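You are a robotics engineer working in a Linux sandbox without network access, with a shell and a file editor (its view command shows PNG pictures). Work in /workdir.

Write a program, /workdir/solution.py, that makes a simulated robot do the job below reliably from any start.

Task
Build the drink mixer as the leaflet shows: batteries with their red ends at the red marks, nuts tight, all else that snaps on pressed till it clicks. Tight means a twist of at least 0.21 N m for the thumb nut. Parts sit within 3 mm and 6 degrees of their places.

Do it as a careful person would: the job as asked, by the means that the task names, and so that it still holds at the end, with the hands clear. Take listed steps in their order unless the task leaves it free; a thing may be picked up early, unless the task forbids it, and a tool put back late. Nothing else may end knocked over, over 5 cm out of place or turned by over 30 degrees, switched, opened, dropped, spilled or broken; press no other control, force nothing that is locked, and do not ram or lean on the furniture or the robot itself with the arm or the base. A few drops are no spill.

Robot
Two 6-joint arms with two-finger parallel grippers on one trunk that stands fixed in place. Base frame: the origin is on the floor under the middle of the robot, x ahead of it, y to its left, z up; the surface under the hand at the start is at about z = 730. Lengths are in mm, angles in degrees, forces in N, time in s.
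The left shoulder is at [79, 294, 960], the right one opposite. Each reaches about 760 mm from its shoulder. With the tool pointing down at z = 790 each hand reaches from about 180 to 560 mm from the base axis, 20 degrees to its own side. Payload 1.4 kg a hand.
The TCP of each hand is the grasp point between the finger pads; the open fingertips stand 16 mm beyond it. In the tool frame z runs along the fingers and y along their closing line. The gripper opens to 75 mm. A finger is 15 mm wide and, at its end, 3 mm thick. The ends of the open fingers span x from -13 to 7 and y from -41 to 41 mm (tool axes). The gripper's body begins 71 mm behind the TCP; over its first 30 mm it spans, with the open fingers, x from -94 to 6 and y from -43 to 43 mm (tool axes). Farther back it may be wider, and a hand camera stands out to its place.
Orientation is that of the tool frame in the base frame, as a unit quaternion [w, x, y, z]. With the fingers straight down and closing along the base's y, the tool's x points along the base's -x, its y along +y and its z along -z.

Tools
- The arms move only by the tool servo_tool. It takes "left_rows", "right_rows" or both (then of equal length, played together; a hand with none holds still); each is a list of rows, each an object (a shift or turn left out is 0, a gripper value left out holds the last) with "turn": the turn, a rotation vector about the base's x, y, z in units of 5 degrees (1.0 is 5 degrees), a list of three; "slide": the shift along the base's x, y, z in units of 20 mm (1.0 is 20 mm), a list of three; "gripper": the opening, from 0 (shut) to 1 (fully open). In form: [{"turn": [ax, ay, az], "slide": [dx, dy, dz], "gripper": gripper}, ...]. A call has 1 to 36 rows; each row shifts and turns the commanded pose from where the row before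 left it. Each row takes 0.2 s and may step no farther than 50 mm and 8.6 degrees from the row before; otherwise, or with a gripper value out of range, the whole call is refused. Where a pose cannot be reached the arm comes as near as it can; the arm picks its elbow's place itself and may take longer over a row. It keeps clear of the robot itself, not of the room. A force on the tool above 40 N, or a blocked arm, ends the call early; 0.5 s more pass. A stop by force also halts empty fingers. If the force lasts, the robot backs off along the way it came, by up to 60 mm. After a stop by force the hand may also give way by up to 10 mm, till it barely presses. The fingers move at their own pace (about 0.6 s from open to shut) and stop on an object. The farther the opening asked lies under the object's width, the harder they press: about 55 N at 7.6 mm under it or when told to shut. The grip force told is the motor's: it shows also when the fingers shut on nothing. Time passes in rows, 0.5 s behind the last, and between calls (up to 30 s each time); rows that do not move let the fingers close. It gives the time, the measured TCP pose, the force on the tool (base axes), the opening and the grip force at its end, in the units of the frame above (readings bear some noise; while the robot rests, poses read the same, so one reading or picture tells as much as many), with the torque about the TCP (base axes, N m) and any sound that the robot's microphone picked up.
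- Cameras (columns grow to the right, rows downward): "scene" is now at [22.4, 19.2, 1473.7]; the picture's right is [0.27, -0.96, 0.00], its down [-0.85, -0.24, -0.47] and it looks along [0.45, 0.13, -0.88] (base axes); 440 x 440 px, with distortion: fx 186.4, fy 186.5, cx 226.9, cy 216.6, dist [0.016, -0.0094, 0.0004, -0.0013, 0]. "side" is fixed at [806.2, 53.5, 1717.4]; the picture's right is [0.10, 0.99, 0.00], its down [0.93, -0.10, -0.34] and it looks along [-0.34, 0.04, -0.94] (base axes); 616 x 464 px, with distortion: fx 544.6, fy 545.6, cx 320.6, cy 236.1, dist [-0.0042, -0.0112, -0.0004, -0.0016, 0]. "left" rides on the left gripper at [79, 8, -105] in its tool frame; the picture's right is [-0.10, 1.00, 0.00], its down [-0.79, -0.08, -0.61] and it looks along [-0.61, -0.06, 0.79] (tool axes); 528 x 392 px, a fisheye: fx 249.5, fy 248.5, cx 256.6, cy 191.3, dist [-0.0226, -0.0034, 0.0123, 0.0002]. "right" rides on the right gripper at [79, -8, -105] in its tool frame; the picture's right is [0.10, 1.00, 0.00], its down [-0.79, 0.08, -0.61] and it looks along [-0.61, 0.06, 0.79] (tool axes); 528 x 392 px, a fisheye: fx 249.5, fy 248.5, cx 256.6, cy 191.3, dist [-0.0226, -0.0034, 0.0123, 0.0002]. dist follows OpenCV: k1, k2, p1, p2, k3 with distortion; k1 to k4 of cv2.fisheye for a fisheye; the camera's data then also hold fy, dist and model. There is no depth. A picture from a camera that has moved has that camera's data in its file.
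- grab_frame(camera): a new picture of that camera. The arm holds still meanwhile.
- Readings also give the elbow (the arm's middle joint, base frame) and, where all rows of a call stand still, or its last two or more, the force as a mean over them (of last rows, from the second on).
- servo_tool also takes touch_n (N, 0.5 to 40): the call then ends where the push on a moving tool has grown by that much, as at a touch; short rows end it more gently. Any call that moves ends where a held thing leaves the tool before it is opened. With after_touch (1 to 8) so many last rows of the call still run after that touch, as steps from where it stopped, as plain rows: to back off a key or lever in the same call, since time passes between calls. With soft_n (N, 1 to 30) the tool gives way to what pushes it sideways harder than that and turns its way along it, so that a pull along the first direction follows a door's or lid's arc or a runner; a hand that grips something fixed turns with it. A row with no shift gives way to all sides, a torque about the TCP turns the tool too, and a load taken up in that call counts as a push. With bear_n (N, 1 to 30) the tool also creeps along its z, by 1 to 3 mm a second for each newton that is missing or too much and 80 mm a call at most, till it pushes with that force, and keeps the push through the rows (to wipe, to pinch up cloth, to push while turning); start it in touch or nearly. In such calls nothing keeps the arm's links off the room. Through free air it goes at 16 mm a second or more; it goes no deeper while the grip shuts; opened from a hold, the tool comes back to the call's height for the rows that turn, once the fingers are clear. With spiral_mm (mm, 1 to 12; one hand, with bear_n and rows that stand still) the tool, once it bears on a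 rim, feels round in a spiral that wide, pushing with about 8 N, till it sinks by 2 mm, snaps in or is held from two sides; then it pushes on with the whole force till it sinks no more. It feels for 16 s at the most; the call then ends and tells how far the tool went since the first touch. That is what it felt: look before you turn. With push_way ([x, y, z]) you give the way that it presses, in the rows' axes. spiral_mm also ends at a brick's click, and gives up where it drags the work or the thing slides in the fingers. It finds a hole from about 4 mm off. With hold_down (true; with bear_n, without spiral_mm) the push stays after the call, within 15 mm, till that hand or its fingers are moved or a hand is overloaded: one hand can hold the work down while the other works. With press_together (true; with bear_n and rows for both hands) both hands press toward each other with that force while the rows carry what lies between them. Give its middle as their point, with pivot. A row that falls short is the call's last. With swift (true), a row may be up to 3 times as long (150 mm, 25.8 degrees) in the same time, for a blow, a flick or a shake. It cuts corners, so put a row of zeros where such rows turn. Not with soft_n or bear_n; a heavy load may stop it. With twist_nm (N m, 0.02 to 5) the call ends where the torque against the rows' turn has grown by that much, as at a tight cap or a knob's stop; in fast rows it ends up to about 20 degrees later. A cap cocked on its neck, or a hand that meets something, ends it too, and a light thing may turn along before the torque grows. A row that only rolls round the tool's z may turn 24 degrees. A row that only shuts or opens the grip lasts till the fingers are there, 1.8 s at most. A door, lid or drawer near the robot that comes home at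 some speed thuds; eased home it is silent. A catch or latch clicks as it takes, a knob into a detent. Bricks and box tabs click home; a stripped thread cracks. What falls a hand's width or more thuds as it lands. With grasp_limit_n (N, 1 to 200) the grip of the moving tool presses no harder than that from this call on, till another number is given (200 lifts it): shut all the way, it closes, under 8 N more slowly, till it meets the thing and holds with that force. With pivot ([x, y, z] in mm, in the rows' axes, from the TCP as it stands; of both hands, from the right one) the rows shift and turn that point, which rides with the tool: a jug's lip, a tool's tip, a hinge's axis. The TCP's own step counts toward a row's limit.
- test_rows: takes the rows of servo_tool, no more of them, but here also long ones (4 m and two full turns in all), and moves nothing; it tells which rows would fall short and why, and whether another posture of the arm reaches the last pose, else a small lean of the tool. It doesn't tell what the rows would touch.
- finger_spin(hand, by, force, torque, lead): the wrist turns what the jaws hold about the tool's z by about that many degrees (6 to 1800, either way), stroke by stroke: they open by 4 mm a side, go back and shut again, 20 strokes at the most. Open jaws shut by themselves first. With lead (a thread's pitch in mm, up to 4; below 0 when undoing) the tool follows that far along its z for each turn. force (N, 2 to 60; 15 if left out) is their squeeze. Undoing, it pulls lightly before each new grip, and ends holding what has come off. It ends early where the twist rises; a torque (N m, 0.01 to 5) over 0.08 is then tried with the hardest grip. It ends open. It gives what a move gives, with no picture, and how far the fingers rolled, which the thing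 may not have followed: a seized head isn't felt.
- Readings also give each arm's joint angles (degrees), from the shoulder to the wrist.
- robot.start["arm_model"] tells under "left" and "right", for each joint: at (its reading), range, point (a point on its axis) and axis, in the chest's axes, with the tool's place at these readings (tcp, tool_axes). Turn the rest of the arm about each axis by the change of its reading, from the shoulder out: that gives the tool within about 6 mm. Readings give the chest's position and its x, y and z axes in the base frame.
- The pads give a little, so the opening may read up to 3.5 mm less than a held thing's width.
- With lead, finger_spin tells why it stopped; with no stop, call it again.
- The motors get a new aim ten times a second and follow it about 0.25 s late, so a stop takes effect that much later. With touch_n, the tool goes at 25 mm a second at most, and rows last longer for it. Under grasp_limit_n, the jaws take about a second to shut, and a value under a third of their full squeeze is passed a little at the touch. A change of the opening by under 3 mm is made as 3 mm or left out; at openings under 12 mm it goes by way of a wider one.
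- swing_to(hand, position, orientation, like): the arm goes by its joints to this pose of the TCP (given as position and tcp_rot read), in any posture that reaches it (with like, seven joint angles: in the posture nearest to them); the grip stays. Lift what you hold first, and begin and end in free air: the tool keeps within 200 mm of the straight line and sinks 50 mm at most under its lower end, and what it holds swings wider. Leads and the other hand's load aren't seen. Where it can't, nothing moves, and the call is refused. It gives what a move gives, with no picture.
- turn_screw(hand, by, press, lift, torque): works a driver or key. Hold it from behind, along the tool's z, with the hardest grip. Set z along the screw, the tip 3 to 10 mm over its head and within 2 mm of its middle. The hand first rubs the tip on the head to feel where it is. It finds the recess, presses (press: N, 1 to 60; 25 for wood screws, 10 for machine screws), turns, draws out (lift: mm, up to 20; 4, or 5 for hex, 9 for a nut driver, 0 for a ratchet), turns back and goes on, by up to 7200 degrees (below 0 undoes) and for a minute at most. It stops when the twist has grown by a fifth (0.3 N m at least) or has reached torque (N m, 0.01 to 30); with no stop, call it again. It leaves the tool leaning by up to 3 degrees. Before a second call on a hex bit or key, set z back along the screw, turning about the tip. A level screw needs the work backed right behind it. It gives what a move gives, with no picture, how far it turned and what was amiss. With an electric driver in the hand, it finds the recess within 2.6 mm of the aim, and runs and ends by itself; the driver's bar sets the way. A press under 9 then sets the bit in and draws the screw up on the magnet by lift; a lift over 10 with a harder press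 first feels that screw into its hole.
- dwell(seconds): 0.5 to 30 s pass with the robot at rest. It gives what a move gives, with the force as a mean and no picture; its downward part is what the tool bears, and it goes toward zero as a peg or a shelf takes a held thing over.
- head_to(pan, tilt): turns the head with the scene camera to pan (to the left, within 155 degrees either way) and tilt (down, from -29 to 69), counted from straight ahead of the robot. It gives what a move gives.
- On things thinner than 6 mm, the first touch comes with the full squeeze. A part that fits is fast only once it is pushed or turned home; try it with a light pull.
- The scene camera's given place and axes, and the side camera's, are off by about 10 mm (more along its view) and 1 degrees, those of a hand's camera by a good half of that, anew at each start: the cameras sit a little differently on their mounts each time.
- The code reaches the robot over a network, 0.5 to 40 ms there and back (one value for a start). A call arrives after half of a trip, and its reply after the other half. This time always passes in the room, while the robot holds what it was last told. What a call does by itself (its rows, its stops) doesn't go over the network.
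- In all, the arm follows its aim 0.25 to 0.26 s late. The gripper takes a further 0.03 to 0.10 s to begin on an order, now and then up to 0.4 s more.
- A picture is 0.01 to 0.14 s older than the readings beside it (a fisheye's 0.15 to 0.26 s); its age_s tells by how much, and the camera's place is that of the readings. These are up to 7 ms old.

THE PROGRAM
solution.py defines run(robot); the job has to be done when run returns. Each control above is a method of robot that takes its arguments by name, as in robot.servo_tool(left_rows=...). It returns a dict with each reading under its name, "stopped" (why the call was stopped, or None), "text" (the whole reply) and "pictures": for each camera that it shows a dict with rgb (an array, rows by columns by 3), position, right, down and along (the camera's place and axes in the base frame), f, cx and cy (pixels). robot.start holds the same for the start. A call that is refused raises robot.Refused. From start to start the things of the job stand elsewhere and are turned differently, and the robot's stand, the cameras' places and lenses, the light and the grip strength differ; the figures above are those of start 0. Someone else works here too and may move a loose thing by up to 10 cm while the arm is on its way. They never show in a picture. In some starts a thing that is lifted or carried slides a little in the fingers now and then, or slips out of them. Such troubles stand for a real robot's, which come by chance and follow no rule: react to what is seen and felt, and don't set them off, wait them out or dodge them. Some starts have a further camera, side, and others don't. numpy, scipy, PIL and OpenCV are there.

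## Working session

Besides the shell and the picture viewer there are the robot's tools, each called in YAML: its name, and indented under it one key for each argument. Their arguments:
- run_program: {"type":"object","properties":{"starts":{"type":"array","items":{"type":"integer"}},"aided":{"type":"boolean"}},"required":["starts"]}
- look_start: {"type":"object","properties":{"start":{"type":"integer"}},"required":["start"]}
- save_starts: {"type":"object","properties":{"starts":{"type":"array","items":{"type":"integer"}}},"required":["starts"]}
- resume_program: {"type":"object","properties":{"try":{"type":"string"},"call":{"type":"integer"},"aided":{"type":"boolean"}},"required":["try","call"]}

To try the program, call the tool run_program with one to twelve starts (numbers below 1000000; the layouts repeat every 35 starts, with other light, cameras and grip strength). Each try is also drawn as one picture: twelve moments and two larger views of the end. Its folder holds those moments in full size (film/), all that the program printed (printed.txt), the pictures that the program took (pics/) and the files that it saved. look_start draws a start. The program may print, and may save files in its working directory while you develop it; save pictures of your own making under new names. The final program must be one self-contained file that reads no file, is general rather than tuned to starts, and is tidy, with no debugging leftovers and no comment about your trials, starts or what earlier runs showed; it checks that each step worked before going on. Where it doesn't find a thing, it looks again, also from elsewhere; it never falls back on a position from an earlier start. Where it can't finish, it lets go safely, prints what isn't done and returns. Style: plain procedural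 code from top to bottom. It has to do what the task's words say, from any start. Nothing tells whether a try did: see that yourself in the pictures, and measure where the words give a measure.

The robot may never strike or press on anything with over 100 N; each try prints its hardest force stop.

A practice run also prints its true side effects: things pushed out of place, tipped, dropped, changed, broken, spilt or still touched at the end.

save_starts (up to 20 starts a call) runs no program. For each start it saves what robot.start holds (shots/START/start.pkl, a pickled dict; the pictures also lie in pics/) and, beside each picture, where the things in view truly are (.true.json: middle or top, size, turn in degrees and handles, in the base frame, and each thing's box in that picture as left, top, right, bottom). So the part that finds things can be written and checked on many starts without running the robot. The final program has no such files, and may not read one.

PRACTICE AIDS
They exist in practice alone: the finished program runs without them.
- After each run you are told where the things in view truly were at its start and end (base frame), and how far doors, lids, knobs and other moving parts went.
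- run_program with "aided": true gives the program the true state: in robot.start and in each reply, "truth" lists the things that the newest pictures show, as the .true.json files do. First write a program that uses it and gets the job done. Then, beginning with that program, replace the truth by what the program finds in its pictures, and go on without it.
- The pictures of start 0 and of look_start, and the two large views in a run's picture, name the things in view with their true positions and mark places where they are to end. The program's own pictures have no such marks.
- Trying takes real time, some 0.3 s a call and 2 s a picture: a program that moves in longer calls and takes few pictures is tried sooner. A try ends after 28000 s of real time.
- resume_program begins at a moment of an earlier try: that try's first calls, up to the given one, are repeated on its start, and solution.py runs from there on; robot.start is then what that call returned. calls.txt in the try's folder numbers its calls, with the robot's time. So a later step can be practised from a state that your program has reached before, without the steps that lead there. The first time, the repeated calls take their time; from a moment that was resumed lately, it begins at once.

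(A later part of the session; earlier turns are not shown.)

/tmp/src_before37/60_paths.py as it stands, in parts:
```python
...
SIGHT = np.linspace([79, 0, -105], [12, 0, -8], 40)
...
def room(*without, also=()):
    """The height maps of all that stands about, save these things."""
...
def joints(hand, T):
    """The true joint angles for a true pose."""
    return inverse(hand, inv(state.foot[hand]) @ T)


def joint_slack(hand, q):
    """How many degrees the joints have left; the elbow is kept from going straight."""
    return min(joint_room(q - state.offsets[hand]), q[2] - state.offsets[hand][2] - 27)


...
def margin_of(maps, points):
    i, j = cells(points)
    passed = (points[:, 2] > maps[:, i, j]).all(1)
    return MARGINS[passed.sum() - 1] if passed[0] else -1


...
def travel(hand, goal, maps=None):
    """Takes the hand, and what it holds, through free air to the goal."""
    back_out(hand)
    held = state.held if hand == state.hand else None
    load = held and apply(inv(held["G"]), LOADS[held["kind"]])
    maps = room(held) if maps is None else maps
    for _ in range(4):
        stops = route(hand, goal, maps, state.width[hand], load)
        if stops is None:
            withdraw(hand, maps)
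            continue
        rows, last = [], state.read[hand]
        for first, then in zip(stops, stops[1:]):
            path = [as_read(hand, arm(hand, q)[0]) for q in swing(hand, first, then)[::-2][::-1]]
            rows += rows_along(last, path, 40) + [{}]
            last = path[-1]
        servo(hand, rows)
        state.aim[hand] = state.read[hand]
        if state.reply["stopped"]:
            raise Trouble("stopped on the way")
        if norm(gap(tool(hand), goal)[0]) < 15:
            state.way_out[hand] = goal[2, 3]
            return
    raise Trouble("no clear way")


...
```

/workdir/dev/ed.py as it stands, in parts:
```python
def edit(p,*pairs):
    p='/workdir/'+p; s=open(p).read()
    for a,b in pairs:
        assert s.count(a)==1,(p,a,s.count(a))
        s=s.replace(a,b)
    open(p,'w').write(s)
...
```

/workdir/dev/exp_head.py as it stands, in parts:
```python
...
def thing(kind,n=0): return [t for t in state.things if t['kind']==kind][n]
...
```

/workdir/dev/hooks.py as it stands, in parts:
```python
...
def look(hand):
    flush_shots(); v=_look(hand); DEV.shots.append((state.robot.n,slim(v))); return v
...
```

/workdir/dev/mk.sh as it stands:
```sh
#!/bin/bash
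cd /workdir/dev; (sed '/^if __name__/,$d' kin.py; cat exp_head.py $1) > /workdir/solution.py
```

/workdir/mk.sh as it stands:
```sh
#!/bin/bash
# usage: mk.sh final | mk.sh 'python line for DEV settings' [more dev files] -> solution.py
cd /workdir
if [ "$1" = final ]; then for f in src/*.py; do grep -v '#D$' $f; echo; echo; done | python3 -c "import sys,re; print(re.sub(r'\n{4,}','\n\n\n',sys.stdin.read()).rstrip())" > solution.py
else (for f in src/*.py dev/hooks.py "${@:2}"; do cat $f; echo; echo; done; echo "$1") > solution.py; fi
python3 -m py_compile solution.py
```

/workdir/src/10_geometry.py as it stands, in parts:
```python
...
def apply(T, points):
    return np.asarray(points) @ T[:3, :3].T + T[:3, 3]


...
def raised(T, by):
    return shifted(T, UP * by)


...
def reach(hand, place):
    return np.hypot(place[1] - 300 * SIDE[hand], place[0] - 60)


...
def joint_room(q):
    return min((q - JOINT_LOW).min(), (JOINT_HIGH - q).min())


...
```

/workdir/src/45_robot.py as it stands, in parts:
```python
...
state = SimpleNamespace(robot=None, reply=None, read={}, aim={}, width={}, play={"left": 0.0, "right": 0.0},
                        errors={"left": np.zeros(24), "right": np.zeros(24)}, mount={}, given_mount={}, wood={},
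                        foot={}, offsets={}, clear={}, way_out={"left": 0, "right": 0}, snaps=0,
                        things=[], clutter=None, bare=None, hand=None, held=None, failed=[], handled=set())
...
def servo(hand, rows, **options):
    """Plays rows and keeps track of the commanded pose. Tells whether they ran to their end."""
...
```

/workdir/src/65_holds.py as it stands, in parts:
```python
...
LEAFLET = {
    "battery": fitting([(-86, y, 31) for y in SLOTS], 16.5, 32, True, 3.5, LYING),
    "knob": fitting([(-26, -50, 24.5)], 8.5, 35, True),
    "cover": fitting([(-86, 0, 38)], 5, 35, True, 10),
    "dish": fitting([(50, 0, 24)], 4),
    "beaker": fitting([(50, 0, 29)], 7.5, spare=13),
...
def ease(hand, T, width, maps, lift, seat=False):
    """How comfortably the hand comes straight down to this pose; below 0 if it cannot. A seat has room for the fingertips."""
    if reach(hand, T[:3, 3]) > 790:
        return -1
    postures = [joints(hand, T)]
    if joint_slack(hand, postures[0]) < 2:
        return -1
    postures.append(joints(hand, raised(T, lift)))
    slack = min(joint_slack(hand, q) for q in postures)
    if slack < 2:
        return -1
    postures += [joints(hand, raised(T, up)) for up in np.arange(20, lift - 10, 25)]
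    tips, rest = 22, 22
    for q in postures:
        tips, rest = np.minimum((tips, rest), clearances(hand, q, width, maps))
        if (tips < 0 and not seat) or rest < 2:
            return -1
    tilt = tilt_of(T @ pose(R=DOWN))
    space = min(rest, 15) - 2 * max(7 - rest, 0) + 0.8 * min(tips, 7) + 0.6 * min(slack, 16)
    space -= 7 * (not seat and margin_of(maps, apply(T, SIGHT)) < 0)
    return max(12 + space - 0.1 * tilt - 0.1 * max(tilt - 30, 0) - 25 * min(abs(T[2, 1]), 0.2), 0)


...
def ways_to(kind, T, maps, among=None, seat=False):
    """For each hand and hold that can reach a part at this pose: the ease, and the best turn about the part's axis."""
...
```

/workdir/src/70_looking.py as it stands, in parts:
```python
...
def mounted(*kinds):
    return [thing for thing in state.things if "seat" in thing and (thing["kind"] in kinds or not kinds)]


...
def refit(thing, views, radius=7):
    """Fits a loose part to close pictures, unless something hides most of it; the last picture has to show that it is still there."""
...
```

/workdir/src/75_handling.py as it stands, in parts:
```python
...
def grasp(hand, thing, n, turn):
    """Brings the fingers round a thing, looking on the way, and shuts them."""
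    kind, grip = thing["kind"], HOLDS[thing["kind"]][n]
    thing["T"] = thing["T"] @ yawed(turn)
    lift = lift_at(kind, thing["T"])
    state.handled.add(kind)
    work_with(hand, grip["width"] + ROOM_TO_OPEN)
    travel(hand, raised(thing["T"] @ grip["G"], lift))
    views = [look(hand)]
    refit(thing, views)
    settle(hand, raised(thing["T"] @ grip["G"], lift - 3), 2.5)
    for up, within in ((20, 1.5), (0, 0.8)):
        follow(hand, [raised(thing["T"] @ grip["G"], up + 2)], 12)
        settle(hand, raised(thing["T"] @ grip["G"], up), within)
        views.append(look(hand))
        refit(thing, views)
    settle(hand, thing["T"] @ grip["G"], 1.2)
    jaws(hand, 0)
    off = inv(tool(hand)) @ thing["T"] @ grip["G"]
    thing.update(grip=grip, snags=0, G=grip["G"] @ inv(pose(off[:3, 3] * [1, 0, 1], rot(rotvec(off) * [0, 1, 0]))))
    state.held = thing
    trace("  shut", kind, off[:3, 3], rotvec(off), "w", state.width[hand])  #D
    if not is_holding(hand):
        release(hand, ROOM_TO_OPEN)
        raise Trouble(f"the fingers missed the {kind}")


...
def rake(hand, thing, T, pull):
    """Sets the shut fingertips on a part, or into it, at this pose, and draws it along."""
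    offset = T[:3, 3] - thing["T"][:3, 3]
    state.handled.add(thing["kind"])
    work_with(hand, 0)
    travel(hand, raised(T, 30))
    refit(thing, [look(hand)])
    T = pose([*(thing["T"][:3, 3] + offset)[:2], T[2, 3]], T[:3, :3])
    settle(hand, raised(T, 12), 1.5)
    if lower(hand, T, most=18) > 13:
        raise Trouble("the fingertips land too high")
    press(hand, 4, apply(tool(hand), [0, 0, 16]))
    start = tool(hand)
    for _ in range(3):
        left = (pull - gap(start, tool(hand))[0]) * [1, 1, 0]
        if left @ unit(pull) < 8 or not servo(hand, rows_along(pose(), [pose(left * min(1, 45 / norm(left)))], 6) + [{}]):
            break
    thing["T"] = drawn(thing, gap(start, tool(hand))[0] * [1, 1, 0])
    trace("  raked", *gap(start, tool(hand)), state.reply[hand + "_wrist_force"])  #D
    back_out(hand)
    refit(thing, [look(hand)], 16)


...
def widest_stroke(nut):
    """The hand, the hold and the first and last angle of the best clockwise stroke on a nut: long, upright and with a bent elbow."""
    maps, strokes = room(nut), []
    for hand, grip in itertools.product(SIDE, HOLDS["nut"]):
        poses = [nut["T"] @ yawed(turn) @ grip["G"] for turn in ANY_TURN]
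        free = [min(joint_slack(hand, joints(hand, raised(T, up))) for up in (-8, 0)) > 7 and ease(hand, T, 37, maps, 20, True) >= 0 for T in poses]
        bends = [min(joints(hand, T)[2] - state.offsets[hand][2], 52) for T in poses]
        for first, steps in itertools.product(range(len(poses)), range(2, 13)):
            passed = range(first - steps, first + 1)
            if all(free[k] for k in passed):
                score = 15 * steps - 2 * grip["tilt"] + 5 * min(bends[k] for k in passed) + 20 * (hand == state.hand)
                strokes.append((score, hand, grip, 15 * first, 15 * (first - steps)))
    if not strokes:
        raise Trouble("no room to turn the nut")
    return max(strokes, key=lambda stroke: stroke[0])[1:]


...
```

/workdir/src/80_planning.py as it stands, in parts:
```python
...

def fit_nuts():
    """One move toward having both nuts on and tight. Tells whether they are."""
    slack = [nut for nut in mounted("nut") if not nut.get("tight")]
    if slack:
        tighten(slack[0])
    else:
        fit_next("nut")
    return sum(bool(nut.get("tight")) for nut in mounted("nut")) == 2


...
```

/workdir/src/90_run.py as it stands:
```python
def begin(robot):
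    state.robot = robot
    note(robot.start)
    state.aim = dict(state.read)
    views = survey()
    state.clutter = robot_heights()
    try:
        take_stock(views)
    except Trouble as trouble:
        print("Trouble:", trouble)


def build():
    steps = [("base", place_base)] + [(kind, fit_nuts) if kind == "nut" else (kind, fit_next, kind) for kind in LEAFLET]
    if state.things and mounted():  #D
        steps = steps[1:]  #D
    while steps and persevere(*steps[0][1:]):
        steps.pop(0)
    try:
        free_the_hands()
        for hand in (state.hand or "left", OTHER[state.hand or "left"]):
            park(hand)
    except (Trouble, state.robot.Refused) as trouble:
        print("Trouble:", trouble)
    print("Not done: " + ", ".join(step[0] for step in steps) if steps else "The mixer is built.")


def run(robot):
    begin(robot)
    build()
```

```bash
cd /workdir && cat > /tmp/e1.py <<'E'
exec(open('dev/ed.py').read())
edit('src/90_run.py',
('''    steps = [("base", place_base)] + [(kind, fit_nuts) if kind == "nut" else (kind, fit_next, kind) for kind in LEAFLET]
''','''    steps = [("base", place_base)]
    for kind in LEAFLET:
        steps.append((kind, fit_nuts) if kind == "nut" else (kind, fit_next, kind))
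        if kind == "sleeve":
            steps += [("check of the beaker", doubt_beaker), ("centring of the beaker", fit_next, "beaker")]
'''))
edit('src/80_planning.py',
('''def fit_nuts():''','''def doubt_beaker():
    """The beaker has play in its dish and may have been pushed since: it counts as loose till it is seen to sit again."""
    beaker = mounted("beaker")[0]
    if mounted("bridge"):  #D
        return True  #D
    if ways_to("beaker", beaker["T"], room(beaker), seat=True):
        del beaker["seat"], beaker["checked"]
    return True


def fit_nuts():'''))
edit('src/60_paths.py',
('''        servo(hand, rows)
        state.aim''','''        servo(hand, rows + [{}] * 3)
        state.aim'''),
('''def joint_slack(hand, q):
    """How many degrees the joints have left; the elbow is kept from going straight."""
    return min(joint_room(q - state.offsets[hand]), q[2] - state.offsets[hand][2] - 27)
''','''def elbow_bend(hand, q):
    return q[2] - state.offsets[hand][2]


def joint_slack(hand, q):
    """How many degrees the joints have left; the elbow is kept from going straight."""
    return min(joint_room(q - state.offsets[hand]), elbow_bend(hand, q) - 27)
'''))
edit('src/65_holds.py',
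('''    space -= 7 * (not seat and margin_of(maps, apply(T, SIGHT)) < 0)
''','''    space -= 7 * (not seat and margin_of(maps, apply(T, SIGHT)) < 0) + 3 * max(0, 34 - min(elbow_bend(hand, q) for q in postures))
'''))
edit('src/75_handling.py',
('''    travel(hand, raised(T, 30))
    refit(thing, [look(hand)])
''','''    travel(hand, raised(T, 30))
    refit(thing, [look(hand)], 14)
'''),
('''min(joints(hand, T)[2] - state.offsets[hand][2], 52)''','''min(elbow_bend(hand, joints(hand, T)), 52)'''),
('''    views = [look(hand)]
    refit(thing, views)
''','''    views = [look(hand)]
    refit(thing, views, 7 if reach(hand, thing["T"][:3, 3]) < 640 else 12)
'''))
E
python3 /tmp/e1.py && ls runs/043_start284/ck && ./mk.sh "DEV.most=4; DEV.resume='/workdir/runs/043_start284/ck/0834.pkl'; DEV.stop=1100" && sed -n 20,80p dev/hooks.py
```

```text
0054.pkl
0143.pkl
0176.pkl
0217.pkl
0249.pkl
0283.pkl
0328.pkl
0404.pkl
0473.pkl
0507.pkl
0606.pkl
0646.pkl
0767.pkl
0834.pkl
0896.pkl
0955.pkl
1014.pkl
views0054.pkl
views0143.pkl
views0896.pkl
views0955.pkl
views1014.pkl
def trace(*a):
    if DEV.out is None: DEV.out=open('trace.txt','w',buffering=1)
    print(getattr(state.robot,'n',0),*a,file=DEV.out)
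def part_at(hand,seat):
    T=inv(the_base()['T'])@tool(hand)@inv(state.held['G']); s,t=gap(seat,T)
    return '%s %s F%s'%(s,t,np.array(state.reply[hand+'_wrist_force']))
def slim(v): return {k:x for k,x in v.items() if k not in('colour','field','depth',*PAINTS)}
def flush_shots():
    for s in DEV.shots:
        os.makedirs('looks',exist_ok=True); pickle.dump((s[0],s[1],[dict(t) for t in state.things]),open('looks/%04d.pkl'%s[0],'wb'))
    DEV.shots=[]
_look=look
def look(hand):
    flush_shots(); v=_look(hand); DEV.shots.append((state.robot.n,slim(v))); return v
_take_stock=take_stock
def take_stock(views):
    flush_shots(); os.makedirs('ck',exist_ok=True); pickle.dump([slim(v) for v in views],open('ck/views%04d.pkl'%state.robot.n,'wb')); _take_stock(views)
def checkpoint_now():
    flush_shots(); d={k:v for k,v in vars(state).items() if k!='robot'}; d['reply']=dict(d['reply'],pictures={})
    os.makedirs('ck',exist_ok=True); pickle.dump(d,open('ck/%04d.pkl'%state.robot.n,'wb')); trace('CK %ds cpu %ds'%(time.time()-DEV.t0,time.process_time()))
    if DEV.stop and DEV.stop(): raise Stop
def trace_trouble(t):
    flush_shots(); trace('TROUBLE',t,'@',*[f.name for f in traceback.extract_tb(t.__traceback__)[1:]]); DEV.troubles+=1
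    if DEV.troubles>DEV.most: raise Stop
def rel_truth(*names):
    r=state.robot.grab_frame(camera='side' if 'side' in state.robot.start['pictures'] else 'scene'); tr=r.get('truth')
    if not tr: return
    tr=tr['things'] if isinstance(tr,dict) else tr
    b=[t for t in tr if t['name']=='mixer base'][0]; B=yawed(b['yaw'],[*b['centre'][:2],730])
    trace('  truth',[(t['name'],apply(inv(B),t['centre']).round(1).tolist(),t['tilt']) for t in tr if any(n in t['name'] for n in names) and norm(np.array(t['centre'][:2])-b['centre'][:2])<135])
def resume(robot,fn):
    vars(state).update(pickle.load(open(fn,'rb'))); state.robot=Rec(robot,int(os.path.basename(fn)[:4])); note(robot.start); state.aim=dict(state.read)
def run(robot):
    try:
        if DEV.resume: resume(robot,DEV.resume)
        else: begin(Rec(robot))
        build()
    except Stop: print('stopped for a look')
    finally: flush_shots(); trace('END %ds cpu %ds'%(time.time()-DEV.t0,time.process_time()))
```

```bash
cd /workdir && ./mk.sh "DEV.most=4; DEV.resume='/workdir/runs/043_start284/ck/0834.pkl'; DEV.stop=lambda: bool(mounted('bridge'))"
```

```text
(no output)
```

resume_program:
  try: "043_start284"
  call: 834

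```text
start 284: the program ran to its end; ended at 1606 s after 446 calls; force stops 0; side effects: none; picture: runs/044_start284/film.png
truly, at the start (base frame, mm): mixer base middle [590.0, 28.0, 815.0], turned -90.0 degrees; drip dish middle [780.0, 316.0, 736.0], turned 46.0 degrees; steel beaker middle [675.0, 221.0, 775.0], turned -98.0 degrees; motor bridge middle [531.0, -163.0, 736.0], turned 10.0 degrees; post sleeve middle [525.0, -297.0, 795.0], turned -90.0 degrees; buffer ring middle [420.0, -28.0, 734.0], turned -178.0 degrees; post sleeve middle [575.0, -297.0, 795.0], turned -90.0 degrees; buffer ring middle [415.0, -279.0, 734.0], turned 11.0 degrees; whisk middle [347.0, -207.0, 786.0], turned 167.0 degrees; mixer battery middle [381.0, 133.0, 737.0], turned -47.0 degrees; mixer battery middle [382.0, 259.0, 737.0], turned 164.0 degrees; mixer battery middle [468.0, -44.0, 737.0], turned 83.0 degrees; mixer battery middle [476.0, 169.0, 739.0], turned -117.0 degrees; thumb nut middle [306.0, -90.0, 737.0], turned 177.0 degrees; thumb nut middle [631.0, -208.0, 737.0], turned 4.0 degrees; battery cover middle [567.0, 317.0, 740.0], turned 10.0 degrees
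truly, at the end (base frame, mm): mixer base middle [464.0, -48.0, 815.0], turned -87.0 degrees; drip dish middle [468.0, -97.0, 760.0], turned 44.0 degrees; steel beaker middle [467.0, -98.0, 804.0], turned -94.0 degrees; motor bridge middle [467.0, -97.0, 874.0], turned 93.0 degrees; post sleeve middle [465.0, -44.0, 811.0], turned 4.0 degrees; buffer ring middle [313.0, 62.0, 734.0], turned 152.0 degrees; post sleeve middle [471.0, -151.0, 811.0], turned -26.0 degrees; buffer ring middle [415.0, -279.0, 734.0], turned 11.0 degrees; whisk middle [347.0, -207.0, 786.0], turned 167.0 degrees; mixer battery middle [473.0, 39.0, 761.0], turned -87.0 degrees; mixer battery middle [417.0, 36.0, 761.0], turned -86.0 degrees; mixer battery middle [445.0, 37.0, 762.0], turned -87.0 degrees; thumb nut middle [306.0, -90.0, 737.0], turned 177.0 degrees; thumb nut middle [631.0, -208.0, 737.0], turned 4.0 degrees; battery cover middle [459.0, 38.0, 778.0], turned 93.0 degrees; speed knob middle [413.0, -25.0, 763.0], turned -91.0 degrees
stopped for a look
```

```bash
cd /workdir; grep -v "touch\|press" runs/044_start284/trace.txt | cut -c1-150 | head -90
```

```text
834 CK 391s cpu 1s
834 CK 391s cpu 1s
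834 CK 391s cpu 1s
834 CK 391s cpu 1s
834 RAKE dish [766.2 328.4] left tilt 52 [-89.9  -3.6   0. ] ease 67
838   fit dish [ 3.9  0.4 -1.4] [0. 0. 0.] m 0.37 c 0.50 v 1
851   raked [-88.1  -3.5   1.1] [ 0.1 -2.4  0. ] [2.5, 0.3, 4.0]
855   fit dish [2.3 2.5 1. ] [-0. -0. -0.] m 0.44 c 0.29 v 1
855 CK 409s cpu 5s
855 JOB dish [684.2 327.9] [50.  0.] ('left', 7) tilt 48 330 45 merit 42
860   fit dish [ 0.6  0.2 -0.4] [-0.1  0.1 -0.1] m 0.34 c 0.36 v 1
870   fit dish [ 0.2 -0.1 -0.1] [-0.1  0.  -0.1] m 0.36 c 0.14 v 2
876   fit dish [ 0.  -0.1 -0. ] [-0.2  0.  -0.1] m 0.40 c -0.08 v 3
877   shut dish [-0.1 -0.  -0.5] [ 0.4  0.1 -0. ] w 2.2
878   in hand [0.3 0.1 1. ] [ 1.5 -0.2 -0.1] m 0.42
880   in hand [-0.2 -0.1  0.7] [-0.1  1.5 -0. ] m 0.38 0.18 0.11 0.16
885   in hand [ 0.   0.  -0.1] [-0.1 -0.1 -0. ] m 0.45 0.27 0.17 0.19
885   base [-0.7  5.4 -0.1] [-0.1 -0.  -0.1] m 0.48
892   in hand [ 0. -0. -0.] [-0.  0. -0.] m 0.45 0.29 0.15 0.16
892   base [-1.2 -0.8  0.5] [ 0.1 -0.1  0.3] m 0.45
913   down 0.9 [1.4 1.1 1. ] [ 0.4 -0.5 -0.1] F[-1.5  1.   1.3]
918   base [ 0.  -0.8 -0. ] [-0.1 -0.  -0.6] m 0.47
918   SITS dish [0.6 0.9 1. ] [ 0.4 -0.2  0. ] m 0.36 0.32 c 0.13
918 CK 465s cpu 18s
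918 JOB beaker [662.4 231.8] [50.  0.] ('left', 14) tilt 69 0 90 merit 34
925   fit beaker [-6.2  1.  -0.8] [-0.1 -0.3  0.3] m 0.60 c 0.57 v 1
932   fit beaker [0.4 0.4 0. ] [ 0.1 -0.2 -0.3] m 0.54 c -0.01 v 2
940   fit beaker [-0.4 -0.1  0.1] [-0.  -0.1  0. ] m 0.51 c -0.15 v 3
941   shut beaker [-0.  -1.  -0.4] [-0.  -0.1  0.1] w 57.5
942   in hand [-0.8 -0.3  0.5] [-0.2  0.2  0. ] m 0.40
944   in hand [ 1.2 -0.2  0.6] [-0.2 -0.6  0. ] m 0.49 0.25 0.25 0.26
950   in hand [ 1.  -0.   0.3] [-0.  -0.5 -0. ] m 0.57 0.29 0.23 0.22
950   base [-0.4  1.1 -1.5] [ 0.1 -0.1  0.9] m 0.64
954   in hand [0.3 0.  0.1] [ 0.1 -0.1  0. ] m 0.63 0.34 0.33 0.30
954   base [-0.9 -0.9  1.1] [ 0.   0.1 -0.1] m 0.56
977   down 0.4 [1.5 0.2 0.4] [-0.  -0.2 -0. ] F[0.1 1.6 0.4]
981   centred [-0.5 -0.4  2.3] [-0.1  0.2  0.3] F[ 0.1 -0.2 -2.2]
984   base [-0.9 -1.1 -0.6] [ 0.1 -0.  -0.2] m 0.63
984   SITS beaker [-1.6 -0.2  0.9] [-0.4 -0.1  0. ] m 0.66 0.50 c 0.21
984   centre [0.  1.7 0. ]
1000   base [-0.2 -0.6 -0.2] [-0.1 -0.1  0. ] m 0.67
1000   SITS beaker [0.5 0.  0.9] [-0.3 -0.   0. ] m 0.65 0.45 c 0.24
1000   centre [ 0.3 -0.4  0. ]
1001   base [-0.  -0.  -0.1] [-0.  -0.   0.1] m 0.67
1001   SITS beaker [ 0.4 -0.3  0.9] [-0.4 -0.   0. ] m 0.68 0.47 c 0.21
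1001 CK 537s cpu 34s
1001 JOB sleeve [ 521.3 -288.8] [-4.  0.] ('right', 18) tilt 28 330 150 merit 45
1006   fit sleeve [-0.3  0.5 -0. ] [-0.  0. -0.] m 0.57 c 0.65 v 1
1010   fit sleeve [ 0.1  0.2 -0.2] [0.1 0.1 0. ] m 0.50 c 0.54 v 2
1013   fit sleeve [-0.4 -0.   0.4] [0. 0. 0.] m 0.49 c 0.48 v 3
1014   shut sleeve [-0.4  0.1 -0.8] [-0.2 -0.  -0.1] w 16.8
1015   in hand [0.9 0.2 0.3] [ 0.   0.2 -0. ] m 0.45
1017   in hand [-0.3 -0.1  0.4] [-0.   0.2 -0. ] m 0.59 0.51 0.47 0.36
1020   in hand [-0.1 -0.1 -0.1] [-0.1  0.1  0. ] m 0.59 0.50 0.47 0.37
1020   base [4.3 0.2 1.3] [-0.3  0.2 -0.1] m 0.58
1023   in hand [-0. -0.  0.] [-0.  0.  0.] m 0.56 0.48 0.44 0.37
1023   base [-0.4  0.3 -0.4] [-0.1  0.1  0.1] m 0.59
1045   down 1.2 [ 0.7 -0.8  1.2] [ 0.3  0.1 -0. ] F[-0.9 -0.9  4.1]
1049   base [0.1 0.9 0.7] [-0.1  0.1  0.1] m 0.56
1049   SITS sleeve [0.7 0.4 0. ] [0.2 0.2 0. ] m 0.57 c 0.75
1049 CK 601s cpu 46s
1049 JOB sleeve [ 571.8 -287.8] [104.   0.] ('right', 18) tilt 28 0 150 merit 45
1055   fit sleeve [-1.3  0.4 -0.1] [0. 0. 0.] m 0.63 c 0.90 v 1
1062   fit sleeve [-0.6  0.5  1.2] [ 0.  -0.1  0.1] m 0.56 c 0.78 v 2
1068   fit sleeve [-0.1  0.   0.1] [ 0. -0.  0.] m 0.53 c 0.80 v 3
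1069   shut sleeve [ 0.3  0.  -0.9] [-0. -0. -0.] w 16.9
1070   in hand [ 0.4 -0.2  0.1] [-0.1  0.2 -0. ] m 0.48
1072   in hand [-0.1 -0.1  0.2] [-0.1  0.1  0. ] m 0.54 0.46 0.36 0.33
1076   in hand [ 0.2 -0.  -0.2] [ 0.  -0.1 -0. ] m 0.50 0.43 0.34 0.32
1076   base [ 1.2  0.7 -1.2] [ 0.6 -0.3 -0.3] m 0.46
1083   in hand [-1. -0.  0.] [-0.   0.6 -0. ] m 0.47 0.41 0.36 0.30
1083   base [ 0.1  1.1 -2.1] [-0.   0.   0.2] m 0.46
1189   down 4.6 [ 3.8 -2.4  4.6] [ 0.1 -0.1 -0.1] F[-0.3 -0.2  3.6]
1190   pushed [ 4.7 -4.   3.3] [-0.2 -0.2 -0.1] F[0.8 0.1 8. ]
1201   base [-0.2 -2.5  2.4] [ 0.  -0.1 -0.1] m 0.50
1201   SITS sleeve [-1.2  0.6  0.3] [-0.2 -0.2  0. ] m 0.37 c 0.73
1201 CK 732s cpu 53s
1201 CK 732s cpu 53s
1207   base [ 0.6 -0.9  0.3] [-0.2  0.2  0.2] m 0.40
1207   SITS beaker [ 1.2 -0.2  0.8] [ 0.2 -1.1 -0. ] m 0.33 0.34 c 0.51
1207   centre [-0.3 -0.3  0. ]
1208   base [ 0.1 -0.1  0. ] [-0. -0. -0.] m 0.40
1208   SITS beaker [ 1.1 -0.2  0.8] [ 0.3 -1.1 -0. ] m 0.34 0.34 c 0.42
1208 CK 741s cpu 55s
1208 CK 741s cpu 55s
1208 JOB bridge [ 336.  -315.4] [50.  0.] ('right', 16) tilt 0 0 0 merit 52
1212   fit bridge [ 1.1 -0.2  0.2] [ 0.  -0.  -0.1] m 0.74 c 0.91 v 1
1216   fit bridge [-0.   0.4  0.1] [ 0.  0. -0.] m 0.70 c 0.70 v 2
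1221   fit bridge [ 0.1 -0.   0.1] [ 0.1  0.  -0. ] m 0.64 c 0.63 v 3
1222   shut bridge [ 0.2 -0.5 -0.4] [-0.2  0.2 -0. ] w 43.1
```

```bash
cd /workdir && ./mk.sh "DEV.most=4"
```

```text
(no output)
```

run_program:
  starts: [317,318,319,320,323,325,326,343,321]

```text
start 317: the program ran to its end; ended at 2306 s after 1631 calls; force stops 0; side effects: none; picture: runs/045_start317/film.png
truly, at the start (base frame, mm): mixer base middle [496.0, -7.0, 815.0], turned -86.0 degrees; drip dish middle [569.0, 269.0, 736.0], turned 79.0 degrees; steel beaker middle [557.0, 173.0, 775.0], turned -90.0 degrees; motor bridge middle [263.0, -169.0, 736.0], turned -170.0 degrees; post sleeve middle [425.0, -347.0, 795.0], turned -90.0 degrees; buffer ring middle [336.0, 77.0, 734.0], turned 124.0 degrees; post sleeve middle [475.0, -347.0, 795.0], turned -90.0 degrees; buffer ring middle [382.0, -53.0, 734.0], turned 85.0 degrees; whisk middle [394.0, -194.0, 786.0], turned -14.0 degrees; mixer battery middle [247.0, 225.0, 737.0], turned -126.0 degrees; mixer battery middle [214.0, 32.0, 737.0], turned 16.0 degrees; mixer battery middle [271.0, -33.0, 737.0], turned 19.0 degrees; mixer battery middle [297.0, 139.0, 737.0], turned -133.0 degrees; thumb nut middle [309.0, -357.0, 737.0], turned -34.0 degrees; thumb nut middle [558.0, -204.0, 737.0], turned -5.0 degrees; battery cover middle [424.0, 290.0, 740.0], turned -93.0 degrees
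truly, at the end (base frame, mm): mixer base middle [495.0, -7.0, 815.0], turned -86.0 degrees; drip dish middle [497.0, -58.0, 760.0], turned 69.0 degrees; steel beaker middle [498.0, -57.0, 804.0], turned -159.0 degrees; motor bridge middle [499.0, -58.0, 874.0], turned 93.0 degrees; post sleeve middle [502.0, -111.0, 811.0], turned -53.0 degrees; buffer ring middle [501.0, -111.0, 884.0], turned -142.0 degrees; post sleeve middle [496.0, -4.0, 811.0], turned 22.0 degrees; buffer ring middle [495.0, -4.0, 884.0], turned -32.0 degrees; whisk middle [499.0, -58.0, 836.0], turned -9.0 degrees; mixer battery middle [448.0, 76.0, 761.0], turned -87.0 degrees; mixer battery middle [532.0, 81.0, 761.0], turned -86.0 degrees; mixer battery middle [476.0, 77.0, 761.0], turned -87.0 degrees; mixer battery middle [504.0, 79.0, 761.0], turned -86.0 degrees; thumb nut middle [502.0, -111.0, 896.0], turned 114.0 degrees; thumb nut middle [495.0, -3.0, 896.0], turned 4.0 degrees; battery cover middle [490.0, 78.0, 778.0], turned -86.0 degrees
Trouble: the nut slipped out of the fingers
The mixer is built.

start 318: the program ran to its end; ended at 2349 s after 1622 calls; force stops 0; side effects: none; picture: runs/045_start318/film.png
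truly, at the start (base frame, mm): mixer base middle [513.0, -65.0, 815.0], turned 94.0 degrees; drip dish middle [653.0, 219.0, 736.0], turned -21.0 degrees; steel beaker middle [561.0, 140.0, 775.0], turned -80.0 degrees; motor bridge middle [396.0, -259.0, 736.0], turned -180.0 degrees; post sleeve middle [425.0, -397.0, 795.0], turned -90.0 degrees; buffer ring middle [349.0, -100.0, 734.0], turned 13.0 degrees; post sleeve middle [475.0, -397.0, 795.0], turned -90.0 degrees; buffer ring middle [241.0, -142.0, 734.0], turned -98.0 degrees; whisk middle [188.0, -225.0, 786.0], turned -180.0 degrees; mixer battery middle [243.0, 86.0, 737.0], turned -114.0 degrees; mixer battery middle [348.0, 91.0, 737.0], turned -55.0 degrees; mixer battery middle [379.0, -15.0, 737.0], turned 175.0 degrees; mixer battery middle [548.0, 241.0, 737.0], turned 176.0 degrees; thumb nut middle [415.0, -325.0, 737.0], turned -72.0 degrees; thumb nut middle [499.0, -258.0, 737.0], turned 172.0 degrees; battery cover middle [427.0, 192.0, 740.0], turned -79.0 degrees
truly, at the end (base frame, mm): mixer base middle [456.0, -66.0, 815.0], turned 95.0 degrees; drip dish middle [453.0, -17.0, 760.0], turned -74.0 degrees; steel beaker middle [452.0, -18.0, 804.0], turned 14.0 degrees; motor bridge middle [453.0, -17.0, 874.0], turned -85.0 degrees; post sleeve middle [457.0, -70.0, 811.0], turned 3.0 degrees; buffer ring middle [448.0, 37.0, 884.0], turned 18.0 degrees; post sleeve middle [448.0, 38.0, 811.0], turned 35.0 degrees; buffer ring middle [457.0, -71.0, 884.0], turned -35.0 degrees; whisk middle [453.0, -17.0, 836.0], turned -115.0 degrees; mixer battery middle [421.0, -156.0, 761.0], turned 95.0 degrees; mixer battery middle [505.0, -149.0, 761.0], turned 95.0 degrees; mixer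 battery middle [449.0, -153.0, 761.0], turned 95.0 degrees; mixer battery middle [477.0, -151.0, 761.0], turned 96.0 degrees; thumb nut middle [456.0, -70.0, 896.0], turned -58.0 degrees; thumb nut middle [447.0, 37.0, 896.0], turned -132.0 degrees; battery cover middle [463.0, -152.0, 778.0], turned 95.0 degrees
The mixer is built.

start 319: the program ran to its end; ended at 2709 s after 1891 calls; force stops 0; side effects: none; picture: runs/045_start319/film.png
truly, at the start (base frame, mm): mixer base middle [590.0, 28.0, 815.0], turned -90.0 degrees; drip dish middle [780.0, 316.0, 736.0], turned 46.0 degrees; steel beaker middle [675.0, 221.0, 775.0], turned -98.0 degrees; motor bridge middle [531.0, -163.0, 736.0], turned 10.0 degrees; post sleeve middle [525.0, -297.0, 795.0], turned -90.0 degrees; buffer ring middle [420.0, -28.0, 734.0], turned -178.0 degrees; post sleeve middle [575.0, -297.0, 795.0], turned -90.0 degrees; buffer ring middle [415.0, -279.0, 734.0], turned 11.0 degrees; whisk middle [347.0, -207.0, 786.0], turned 167.0 degrees; mixer battery middle [381.0, 133.0, 737.0], turned -47.0 degrees; mixer battery middle [382.0, 259.0, 737.0], turned 164.0 degrees; mixer battery middle [468.0, -44.0, 737.0], turned 83.0 degrees; mixer battery middle [476.0, 169.0, 739.0], turned -117.0 degrees; thumb nut middle [306.0, -90.0, 737.0], turned 177.0 degrees; thumb nut middle [631.0, -208.0, 737.0], turned 4.0 degrees; battery cover middle [567.0, 317.0, 740.0], turned 10.0 degrees
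truly, at the end (base frame, mm): mixer base middle [453.0, -33.0, 815.0], turned -79.0 degrees; drip dish middle [464.0, -83.0, 760.0], turned 56.0 degrees; steel beaker middle [464.0, -81.0, 804.0], turned -88.0 degrees; motor bridge middle [463.0, -82.0, 874.0], turned -79.0 degrees; post sleeve middle [452.0, -29.0, 811.0], turned 11.0 degrees; buffer ring middle [453.0, -29.0, 884.0], turned 151.0 degrees; post sleeve middle [473.0, -135.0, 811.0], turned -2.0 degrees; buffer ring middle [473.0, -135.0, 884.0], turned -25.0 degrees; whisk middle [463.0, -82.0, 836.0], turned 134.0 degrees; mixer battery middle [423.0, 48.0, 762.0], turned -79.0 degrees; mixer battery middle [478.0, 59.0, 761.0], turned -79.0 degrees; mixer battery middle [395.0, 43.0, 761.0], turned -79.0 degrees; mixer battery middle [450.0, 54.0, 761.0], turned -80.0 degrees; thumb nut middle [473.0, -135.0, 896.0], turned 16.0 degrees; thumb nut middle [452.0, -29.0, 896.0], turned -50.0 degrees; battery cover middle [436.0, 51.0, 778.0], turned 101.0 degrees
Trouble: the bridge is not where it was
The mixer is built.

start 320: the program ran to its end; ended at 2583 s after 1925 calls; force stops 0; side effects: none; picture: runs/045_start320/film.png
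truly, at the start (base frame, mm): mixer base middle [595.0, 35.0, 815.0], turned -96.0 degrees; drip dish middle [760.0, 266.0, 736.0], turned -73.0 degrees; steel beaker middle [657.0, 223.0, 775.0], turned -90.0 degrees; motor bridge middle [488.0, -157.0, 736.0], turned -11.0 degrees; post sleeve middle [525.0, -297.0, 795.0], turned -90.0 degrees; buffer ring middle [695.0, -226.0, 734.0], turned 27.0 degrees; post sleeve middle [575.0, -297.0, 795.0], turned -90.0 degrees; buffer ring middle [429.0, -10.0, 734.0], turned -103.0 degrees; whisk middle [519.0, -230.0, 786.0], turned -65.0 degrees; mixer battery middle [386.0, -23.0, 737.0], turned -93.0 degrees; mixer battery middle [391.0, 189.0, 737.0], turned 100.0 degrees; mixer battery middle [462.0, 55.0, 737.0], turned 57.0 degrees; mixer battery middle [449.0, 148.0, 737.0], turned 30.0 degrees; thumb nut middle [347.0, -191.0, 737.0], turned -168.0 degrees; thumb nut middle [580.0, -238.0, 737.0], turned 87.0 degrees; battery cover middle [545.0, 301.0, 740.0], turned -98.0 degrees
truly, at the end (base frame, mm): mixer base middle [429.0, -45.0, 815.0], turned -107.0 degrees; drip dish middle [414.0, -94.0, 760.0], turned -115.0 degrees; steel beaker middle [415.0, -94.0, 804.0], turned 74.0 degrees; motor bridge middle [415.0, -93.0, 874.0], turned 73.0 degrees; post sleeve middle [430.0, -41.0, 811.0], turned 27.0 degrees; buffer ring middle [431.0, -41.0, 884.0], turned 113.0 degrees; post sleeve middle [399.0, -144.0, 811.0], turned -17.0 degrees; buffer ring middle [400.0, -145.0, 884.0], turned -18.0 degrees; whisk middle [415.0, -93.0, 836.0], turned 8.0 degrees; mixer battery middle [467.0, 33.0, 761.0], turned -107.0 degrees; mixer battery middle [414.0, 50.0, 761.0], turned -107.0 degrees; mixer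 battery middle [494.0, 25.0, 761.0], turned -106.0 degrees; mixer battery middle [440.0, 42.0, 761.0], turned -107.0 degrees; thumb nut middle [430.0, -41.0, 896.0], turned 169.0 degrees; thumb nut middle [399.0, -144.0, 896.0], turned 17.0 degrees; battery cover middle [454.0, 38.0, 778.0], turned -107.0 degrees
The mixer is built.

start 323: the program ran to its end; ended at 2720 s after 1828 calls; force stops 0; side effects: none; picture: runs/045_start323/film.png
truly, at the start (base frame, mm): mixer base middle [506.0, 96.0, 815.0], turned -100.0 degrees; drip dish middle [561.0, 420.0, 736.0], turned -73.0 degrees; steel beaker middle [604.0, 301.0, 775.0], turned 164.0 degrees; motor bridge middle [228.0, 2.0, 736.0], turned -39.0 degrees; post sleeve middle [425.0, -197.0, 795.0], turned -90.0 degrees; buffer ring middle [275.0, -151.0, 734.0], turned 141.0 degrees; post sleeve middle [475.0, -197.0, 795.0], turned -90.0 degrees; buffer ring middle [345.0, 41.0, 734.0], turned -151.0 degrees; whisk middle [373.0, 123.0, 786.0], turned 167.0 degrees; mixer battery middle [264.0, 182.0, 737.0], turned 27.0 degrees; mixer battery middle [419.0, 318.0, 741.0], turned 90.0 degrees; mixer battery middle [711.0, 439.0, 737.0], turned -132.0 degrees; mixer battery middle [361.0, 219.0, 737.0], turned 88.0 degrees; thumb nut middle [362.0, -224.0, 737.0], turned -103.0 degrees; thumb nut middle [429.0, -84.0, 737.0], turned -134.0 degrees; battery cover middle [388.0, 432.0, 740.0], turned -105.0 degrees
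truly, at the end (base frame, mm): mixer base middle [507.0, 96.0, 815.0], turned -100.0 degrees; drip dish middle [496.0, 47.0, 760.0], turned -147.0 degrees; steel beaker middle [497.0, 46.0, 804.0], turned 49.0 degrees; motor bridge middle [498.0, 47.0, 874.0], turned -100.0 degrees; post sleeve middle [508.0, 100.0, 811.0], turned -130.0 degrees; buffer ring middle [507.0, 100.0, 884.0], turned -107.0 degrees; post sleeve middle [489.0, -6.0, 811.0], turned -130.0 degrees; buffer ring middle [489.0, -6.0, 884.0], turned -116.0 degrees; whisk middle [498.0, 47.0, 836.0], turned 35.0 degrees; mixer battery middle [507.0, 183.0, 761.0], turned -100.0 degrees; mixer battery middle [535.0, 179.0, 761.0], turned -99.0 degrees; mixer battery middle [563.0, 174.0, 761.0], turned -100.0 degrees; mixer battery middle [480.0, 188.0, 761.0], turned -99.0 degrees; thumb nut middle [507.0, 100.0, 896.0], turned -52.0 degrees; thumb nut middle [489.0, -6.0, 896.0], turned -123.0 degrees; battery cover middle [521.0, 181.0, 778.0], turned 80.0 degrees
Trouble: the fingers missed the battery
Trouble: the fingers missed the cover
The mixer is built.

start 325: the program ran to its end; ended at 2448 s after 1744 calls; force stops 0; side effects: none; picture: runs/045_start325/film.png
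truly, at the start (base frame, mm): mixer base middle [556.0, 62.0, 815.0], turned -81.0 degrees; drip dish middle [709.0, 364.0, 736.0], turned 153.0 degrees; steel beaker middle [342.0, 358.0, 775.0], turned -161.0 degrees; motor bridge middle [372.0, -229.0, 736.0], turned -176.0 degrees; post sleeve middle [475.0, -247.0, 795.0], turned -90.0 degrees; buffer ring middle [372.0, 0.0, 734.0], turned 170.0 degrees; post sleeve middle [525.0, -247.0, 795.0], turned -90.0 degrees; buffer ring middle [598.0, -154.0, 734.0], turned -79.0 degrees; whisk middle [691.0, -247.0, 786.0], turned -144.0 degrees; mixer battery middle [488.0, 398.0, 737.0], turned -55.0 degrees; mixer battery middle [326.0, 76.0, 737.0], turned -77.0 degrees; mixer battery middle [424.0, -28.0, 737.0], turned -122.0 degrees; mixer battery middle [533.0, 268.0, 741.0], turned -90.0 degrees; thumb nut middle [325.0, -101.0, 737.0], turned 54.0 degrees; thumb nut middle [446.0, -127.0, 737.0], turned -5.0 degrees; battery cover middle [310.0, 225.0, 740.0], turned 95.0 degrees
truly, at the end (base frame, mm): mixer base middle [480.0, 38.0, 815.0], turned -93.0 degrees; drip dish middle [477.0, -13.0, 760.0], turned 96.0 degrees; steel beaker middle [477.0, -11.0, 804.0], turned -1.0 degrees; motor bridge middle [478.0, -11.0, 874.0], turned -94.0 degrees; post sleeve middle [474.0, -65.0, 811.0], turned -3.0 degrees; buffer ring middle [481.0, 43.0, 884.0], turned 168.0 degrees; post sleeve middle [481.0, 43.0, 811.0], turned -4.0 degrees; buffer ring middle [474.0, -65.0, 884.0], turned -99.0 degrees; whisk middle [478.0, -11.0, 836.0], turned -146.0 degrees; mixer battery middle [499.0, 123.0, 761.0], turned -93.0 degrees; mixer battery middle [471.0, 125.0, 761.0], turned -94.0 degrees; mixer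 battery middle [527.0, 122.0, 761.0], turned -94.0 degrees; thumb nut middle [474.0, -65.0, 896.0], turned -94.0 degrees; thumb nut middle [480.0, 42.0, 896.0], turned -45.0 degrees; battery cover middle [485.0, 124.0, 778.0], turned 86.0 degrees; speed knob middle [432.0, 67.0, 763.0], turned -77.0 degrees
Trouble: the battery is not where it was
The mixer is built.

start 326: the program ran to its end; ended at 2696 s after 2348 calls; force stops 0; side effects: none; picture: runs/045_start326/film.png
truly, at the start (base frame, mm): mixer base middle [520.0, 15.0, 815.0], turned -85.0 degrees; drip dish middle [653.0, 334.0, 736.0], turned 0.0 degrees; steel beaker middle [576.0, 209.0, 775.0], turned -120.0 degrees; motor bridge middle [310.0, -168.0, 736.0], turned -91.0 degrees; post sleeve middle [425.0, -297.0, 795.0], turned -90.0 degrees; buffer ring middle [516.0, -166.0, 734.0], turned 99.0 degrees; post sleeve middle [475.0, -297.0, 795.0], turned -90.0 degrees; buffer ring middle [402.0, -155.0, 734.0], turned 34.0 degrees; whisk middle [636.0, -329.0, 786.0], turned -143.0 degrees; mixer battery middle [295.0, 115.0, 737.0], turned 123.0 degrees; mixer battery middle [269.0, 186.0, 737.0], turned -3.0 degrees; mixer battery middle [293.0, -53.0, 737.0], turned 16.0 degrees; mixer battery middle [578.0, 302.0, 737.0], turned -118.0 degrees; thumb nut middle [400.0, -102.0, 737.0], turned 157.0 degrees; thumb nut middle [404.0, -204.0, 737.0], turned -144.0 degrees; battery cover middle [403.0, 303.0, 740.0], turned -80.0 degrees
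truly, at the end (base frame, mm): mixer base middle [466.0, 40.0, 815.0], turned -84.0 degrees; drip dish middle [472.0, -11.0, 760.0], turned -14.0 degrees; steel beaker middle [273.0, 156.0, 775.0], turned 103.0 degrees; motor bridge middle [310.0, -168.0, 736.0], turned -91.0 degrees; post sleeve middle [425.0, -297.0, 795.0], turned -90.0 degrees; buffer ring middle [516.0, -166.0, 734.0], turned 99.0 degrees; post sleeve middle [475.0, -297.0, 795.0], turned -90.0 degrees; buffer ring middle [402.0, -155.0, 734.0], turned 34.0 degrees; whisk middle [636.0, -329.0, 786.0], turned -143.0 degrees; mixer battery middle [416.0, 121.0, 761.0], turned -84.0 degrees; mixer battery middle [444.0, 124.0, 761.0], turned -85.0 degrees; thumb nut middle [274.0, 10.0, 737.0], turned -113.0 degrees; thumb nut middle [404.0, -204.0, 737.0], turned -144.0 degrees; battery cover middle [458.0, 125.0, 778.0], turned -85.0 degrees; speed knob middle [414.0, 61.0, 763.0], turned 63.0 degrees; motor middle [530.0, -232.0, 751.0], turned 62.0 degrees
Trouble: the beaker does not go in
Trouble: the beaker is not where it was
Trouble: the beaker does not go in
Trouble: the beaker is not where it was
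Trouble: the beaker is not where it was
stopped for a look

start 343: the program ran to its end; ended at 2406 s after 1709 calls; force stops 0; side effects: none; picture: runs/045_start343/film.png
truly, at the start (base frame, mm): mixer base middle [540.0, 28.0, 815.0], turned -90.0 degrees; drip dish middle [594.0, 324.0, 736.0], turned -179.0 degrees; steel beaker middle [638.0, 233.0, 775.0], turned 91.0 degrees; motor bridge middle [471.0, -151.0, 736.0], turned 1.0 degrees; post sleeve middle [475.0, -297.0, 795.0], turned -90.0 degrees; buffer ring middle [669.0, -134.0, 734.0], turned -20.0 degrees; post sleeve middle [525.0, -297.0, 795.0], turned -90.0 degrees; buffer ring middle [664.0, 144.0, 734.0], turned -67.0 degrees; whisk middle [645.0, -53.0, 743.0], turned -167.0 degrees; mixer battery middle [312.0, 302.0, 737.0], turned 95.0 degrees; mixer battery middle [426.0, 36.0, 737.0], turned 87.0 degrees; mixer battery middle [406.0, -86.0, 737.0], turned 32.0 degrees; mixer battery middle [395.0, 278.0, 737.0], turned 174.0 degrees; thumb nut middle [357.0, -171.0, 737.0], turned -2.0 degrees; thumb nut middle [558.0, -238.0, 737.0], turned -115.0 degrees; battery cover middle [283.0, 90.0, 740.0], turned -93.0 degrees
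truly, at the end (base frame, mm): mixer base middle [421.0, 20.0, 815.0], turned -88.0 degrees; drip dish middle [423.0, -29.0, 760.0], turned 123.0 degrees; steel beaker middle [422.0, -30.0, 804.0], turned 91.0 degrees; motor bridge middle [423.0, -30.0, 874.0], turned -89.0 degrees; post sleeve middle [424.0, -84.0, 811.0], turned -2.0 degrees; buffer ring middle [424.0, -84.0, 884.0], turned -79.0 degrees; post sleeve middle [421.0, 24.0, 811.0], turned -17.0 degrees; buffer ring middle [422.0, 24.0, 884.0], turned -110.0 degrees; whisk middle [422.0, -30.0, 836.0], turned 126.0 degrees; mixer battery middle [432.0, 106.0, 761.0], turned -88.0 degrees; mixer battery middle [460.0, 107.0, 761.0], turned -88.0 degrees; mixer battery middle [404.0, 105.0, 761.0], turned -89.0 degrees; mixer battery middle [377.0, 105.0, 761.0], turned -89.0 degrees; thumb nut middle [424.0, -84.0, 896.0], turned -173.0 degrees; thumb nut middle [421.0, 24.0, 896.0], turned 49.0 degrees; battery cover middle [418.0, 106.0, 778.0], turned 92.0 degrees
The mixer is built.

start 321: the program ran to its end; ended at 2734 s after 1862 calls; force stops 2, the hardest at 40 N; side effects: none; picture: runs/045_start321/film.png
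truly, at the start (base frame, mm): mixer base middle [555.0, -115.0, 815.0], turned -92.0 degrees; drip dish middle [621.0, 187.0, 736.0], turned -90.0 degrees; steel beaker middle [607.0, 75.0, 775.0], turned -32.0 degrees; motor bridge middle [477.0, -303.0, 736.0], turned 3.0 degrees; post sleeve middle [475.0, -447.0, 795.0], turned -90.0 degrees; buffer ring middle [442.0, -19.0, 734.0], turned 125.0 degrees; post sleeve middle [525.0, -447.0, 795.0], turned -90.0 degrees; buffer ring middle [428.0, -115.0, 734.0], turned 149.0 degrees; whisk middle [300.0, -211.0, 786.0], turned -71.0 degrees; mixer battery middle [272.0, 16.0, 737.0], turned 167.0 degrees; mixer battery middle [373.0, -81.0, 737.0], turned 106.0 degrees; mixer battery middle [709.0, 181.0, 737.0], turned -113.0 degrees; mixer battery middle [430.0, -208.0, 737.0], turned -104.0 degrees; thumb nut middle [284.0, -398.0, 737.0], turned 81.0 degrees; thumb nut middle [491.0, -364.0, 737.0], turned -97.0 degrees; battery cover middle [329.0, 161.0, 740.0], turned -94.0 degrees
truly, at the end (base frame, mm): mixer base middle [478.0, -115.0, 815.0], turned -91.0 degrees; drip dish middle [477.0, -165.0, 760.0], turned -78.0 degrees; steel beaker middle [477.0, -164.0, 804.0], turned 85.0 degrees; motor bridge middle [478.0, -165.0, 874.0], turned -91.0 degrees; post sleeve middle [477.0, -218.0, 811.0], turned -3.0 degrees; buffer ring middle [478.0, -111.0, 884.0], turned 148.0 degrees; post sleeve middle [478.0, -110.0, 811.0], turned 12.0 degrees; buffer ring middle [477.0, -219.0, 884.0], turned 56.0 degrees; whisk middle [478.0, -165.0, 836.0], turned -103.0 degrees; mixer battery middle [465.0, -28.0, 761.0], turned -91.0 degrees; mixer battery middle [493.0, -29.0, 761.0], turned -91.0 degrees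; mixer battery middle [521.0, -29.0, 762.0], turned -91.0 degrees; mixer battery middle [437.0, -28.0, 761.0], turned -91.0 degrees; thumb nut middle [476.0, -219.0, 896.0], turned 30.0 degrees; thumb nut middle [478.0, -111.0, 896.0], turned 11.0 degrees; battery cover middle [479.0, -29.0, 778.0], turned -90.0 degrees
Trouble: the hand is held back
Trouble: stopped on the way
The mixer is built.
```

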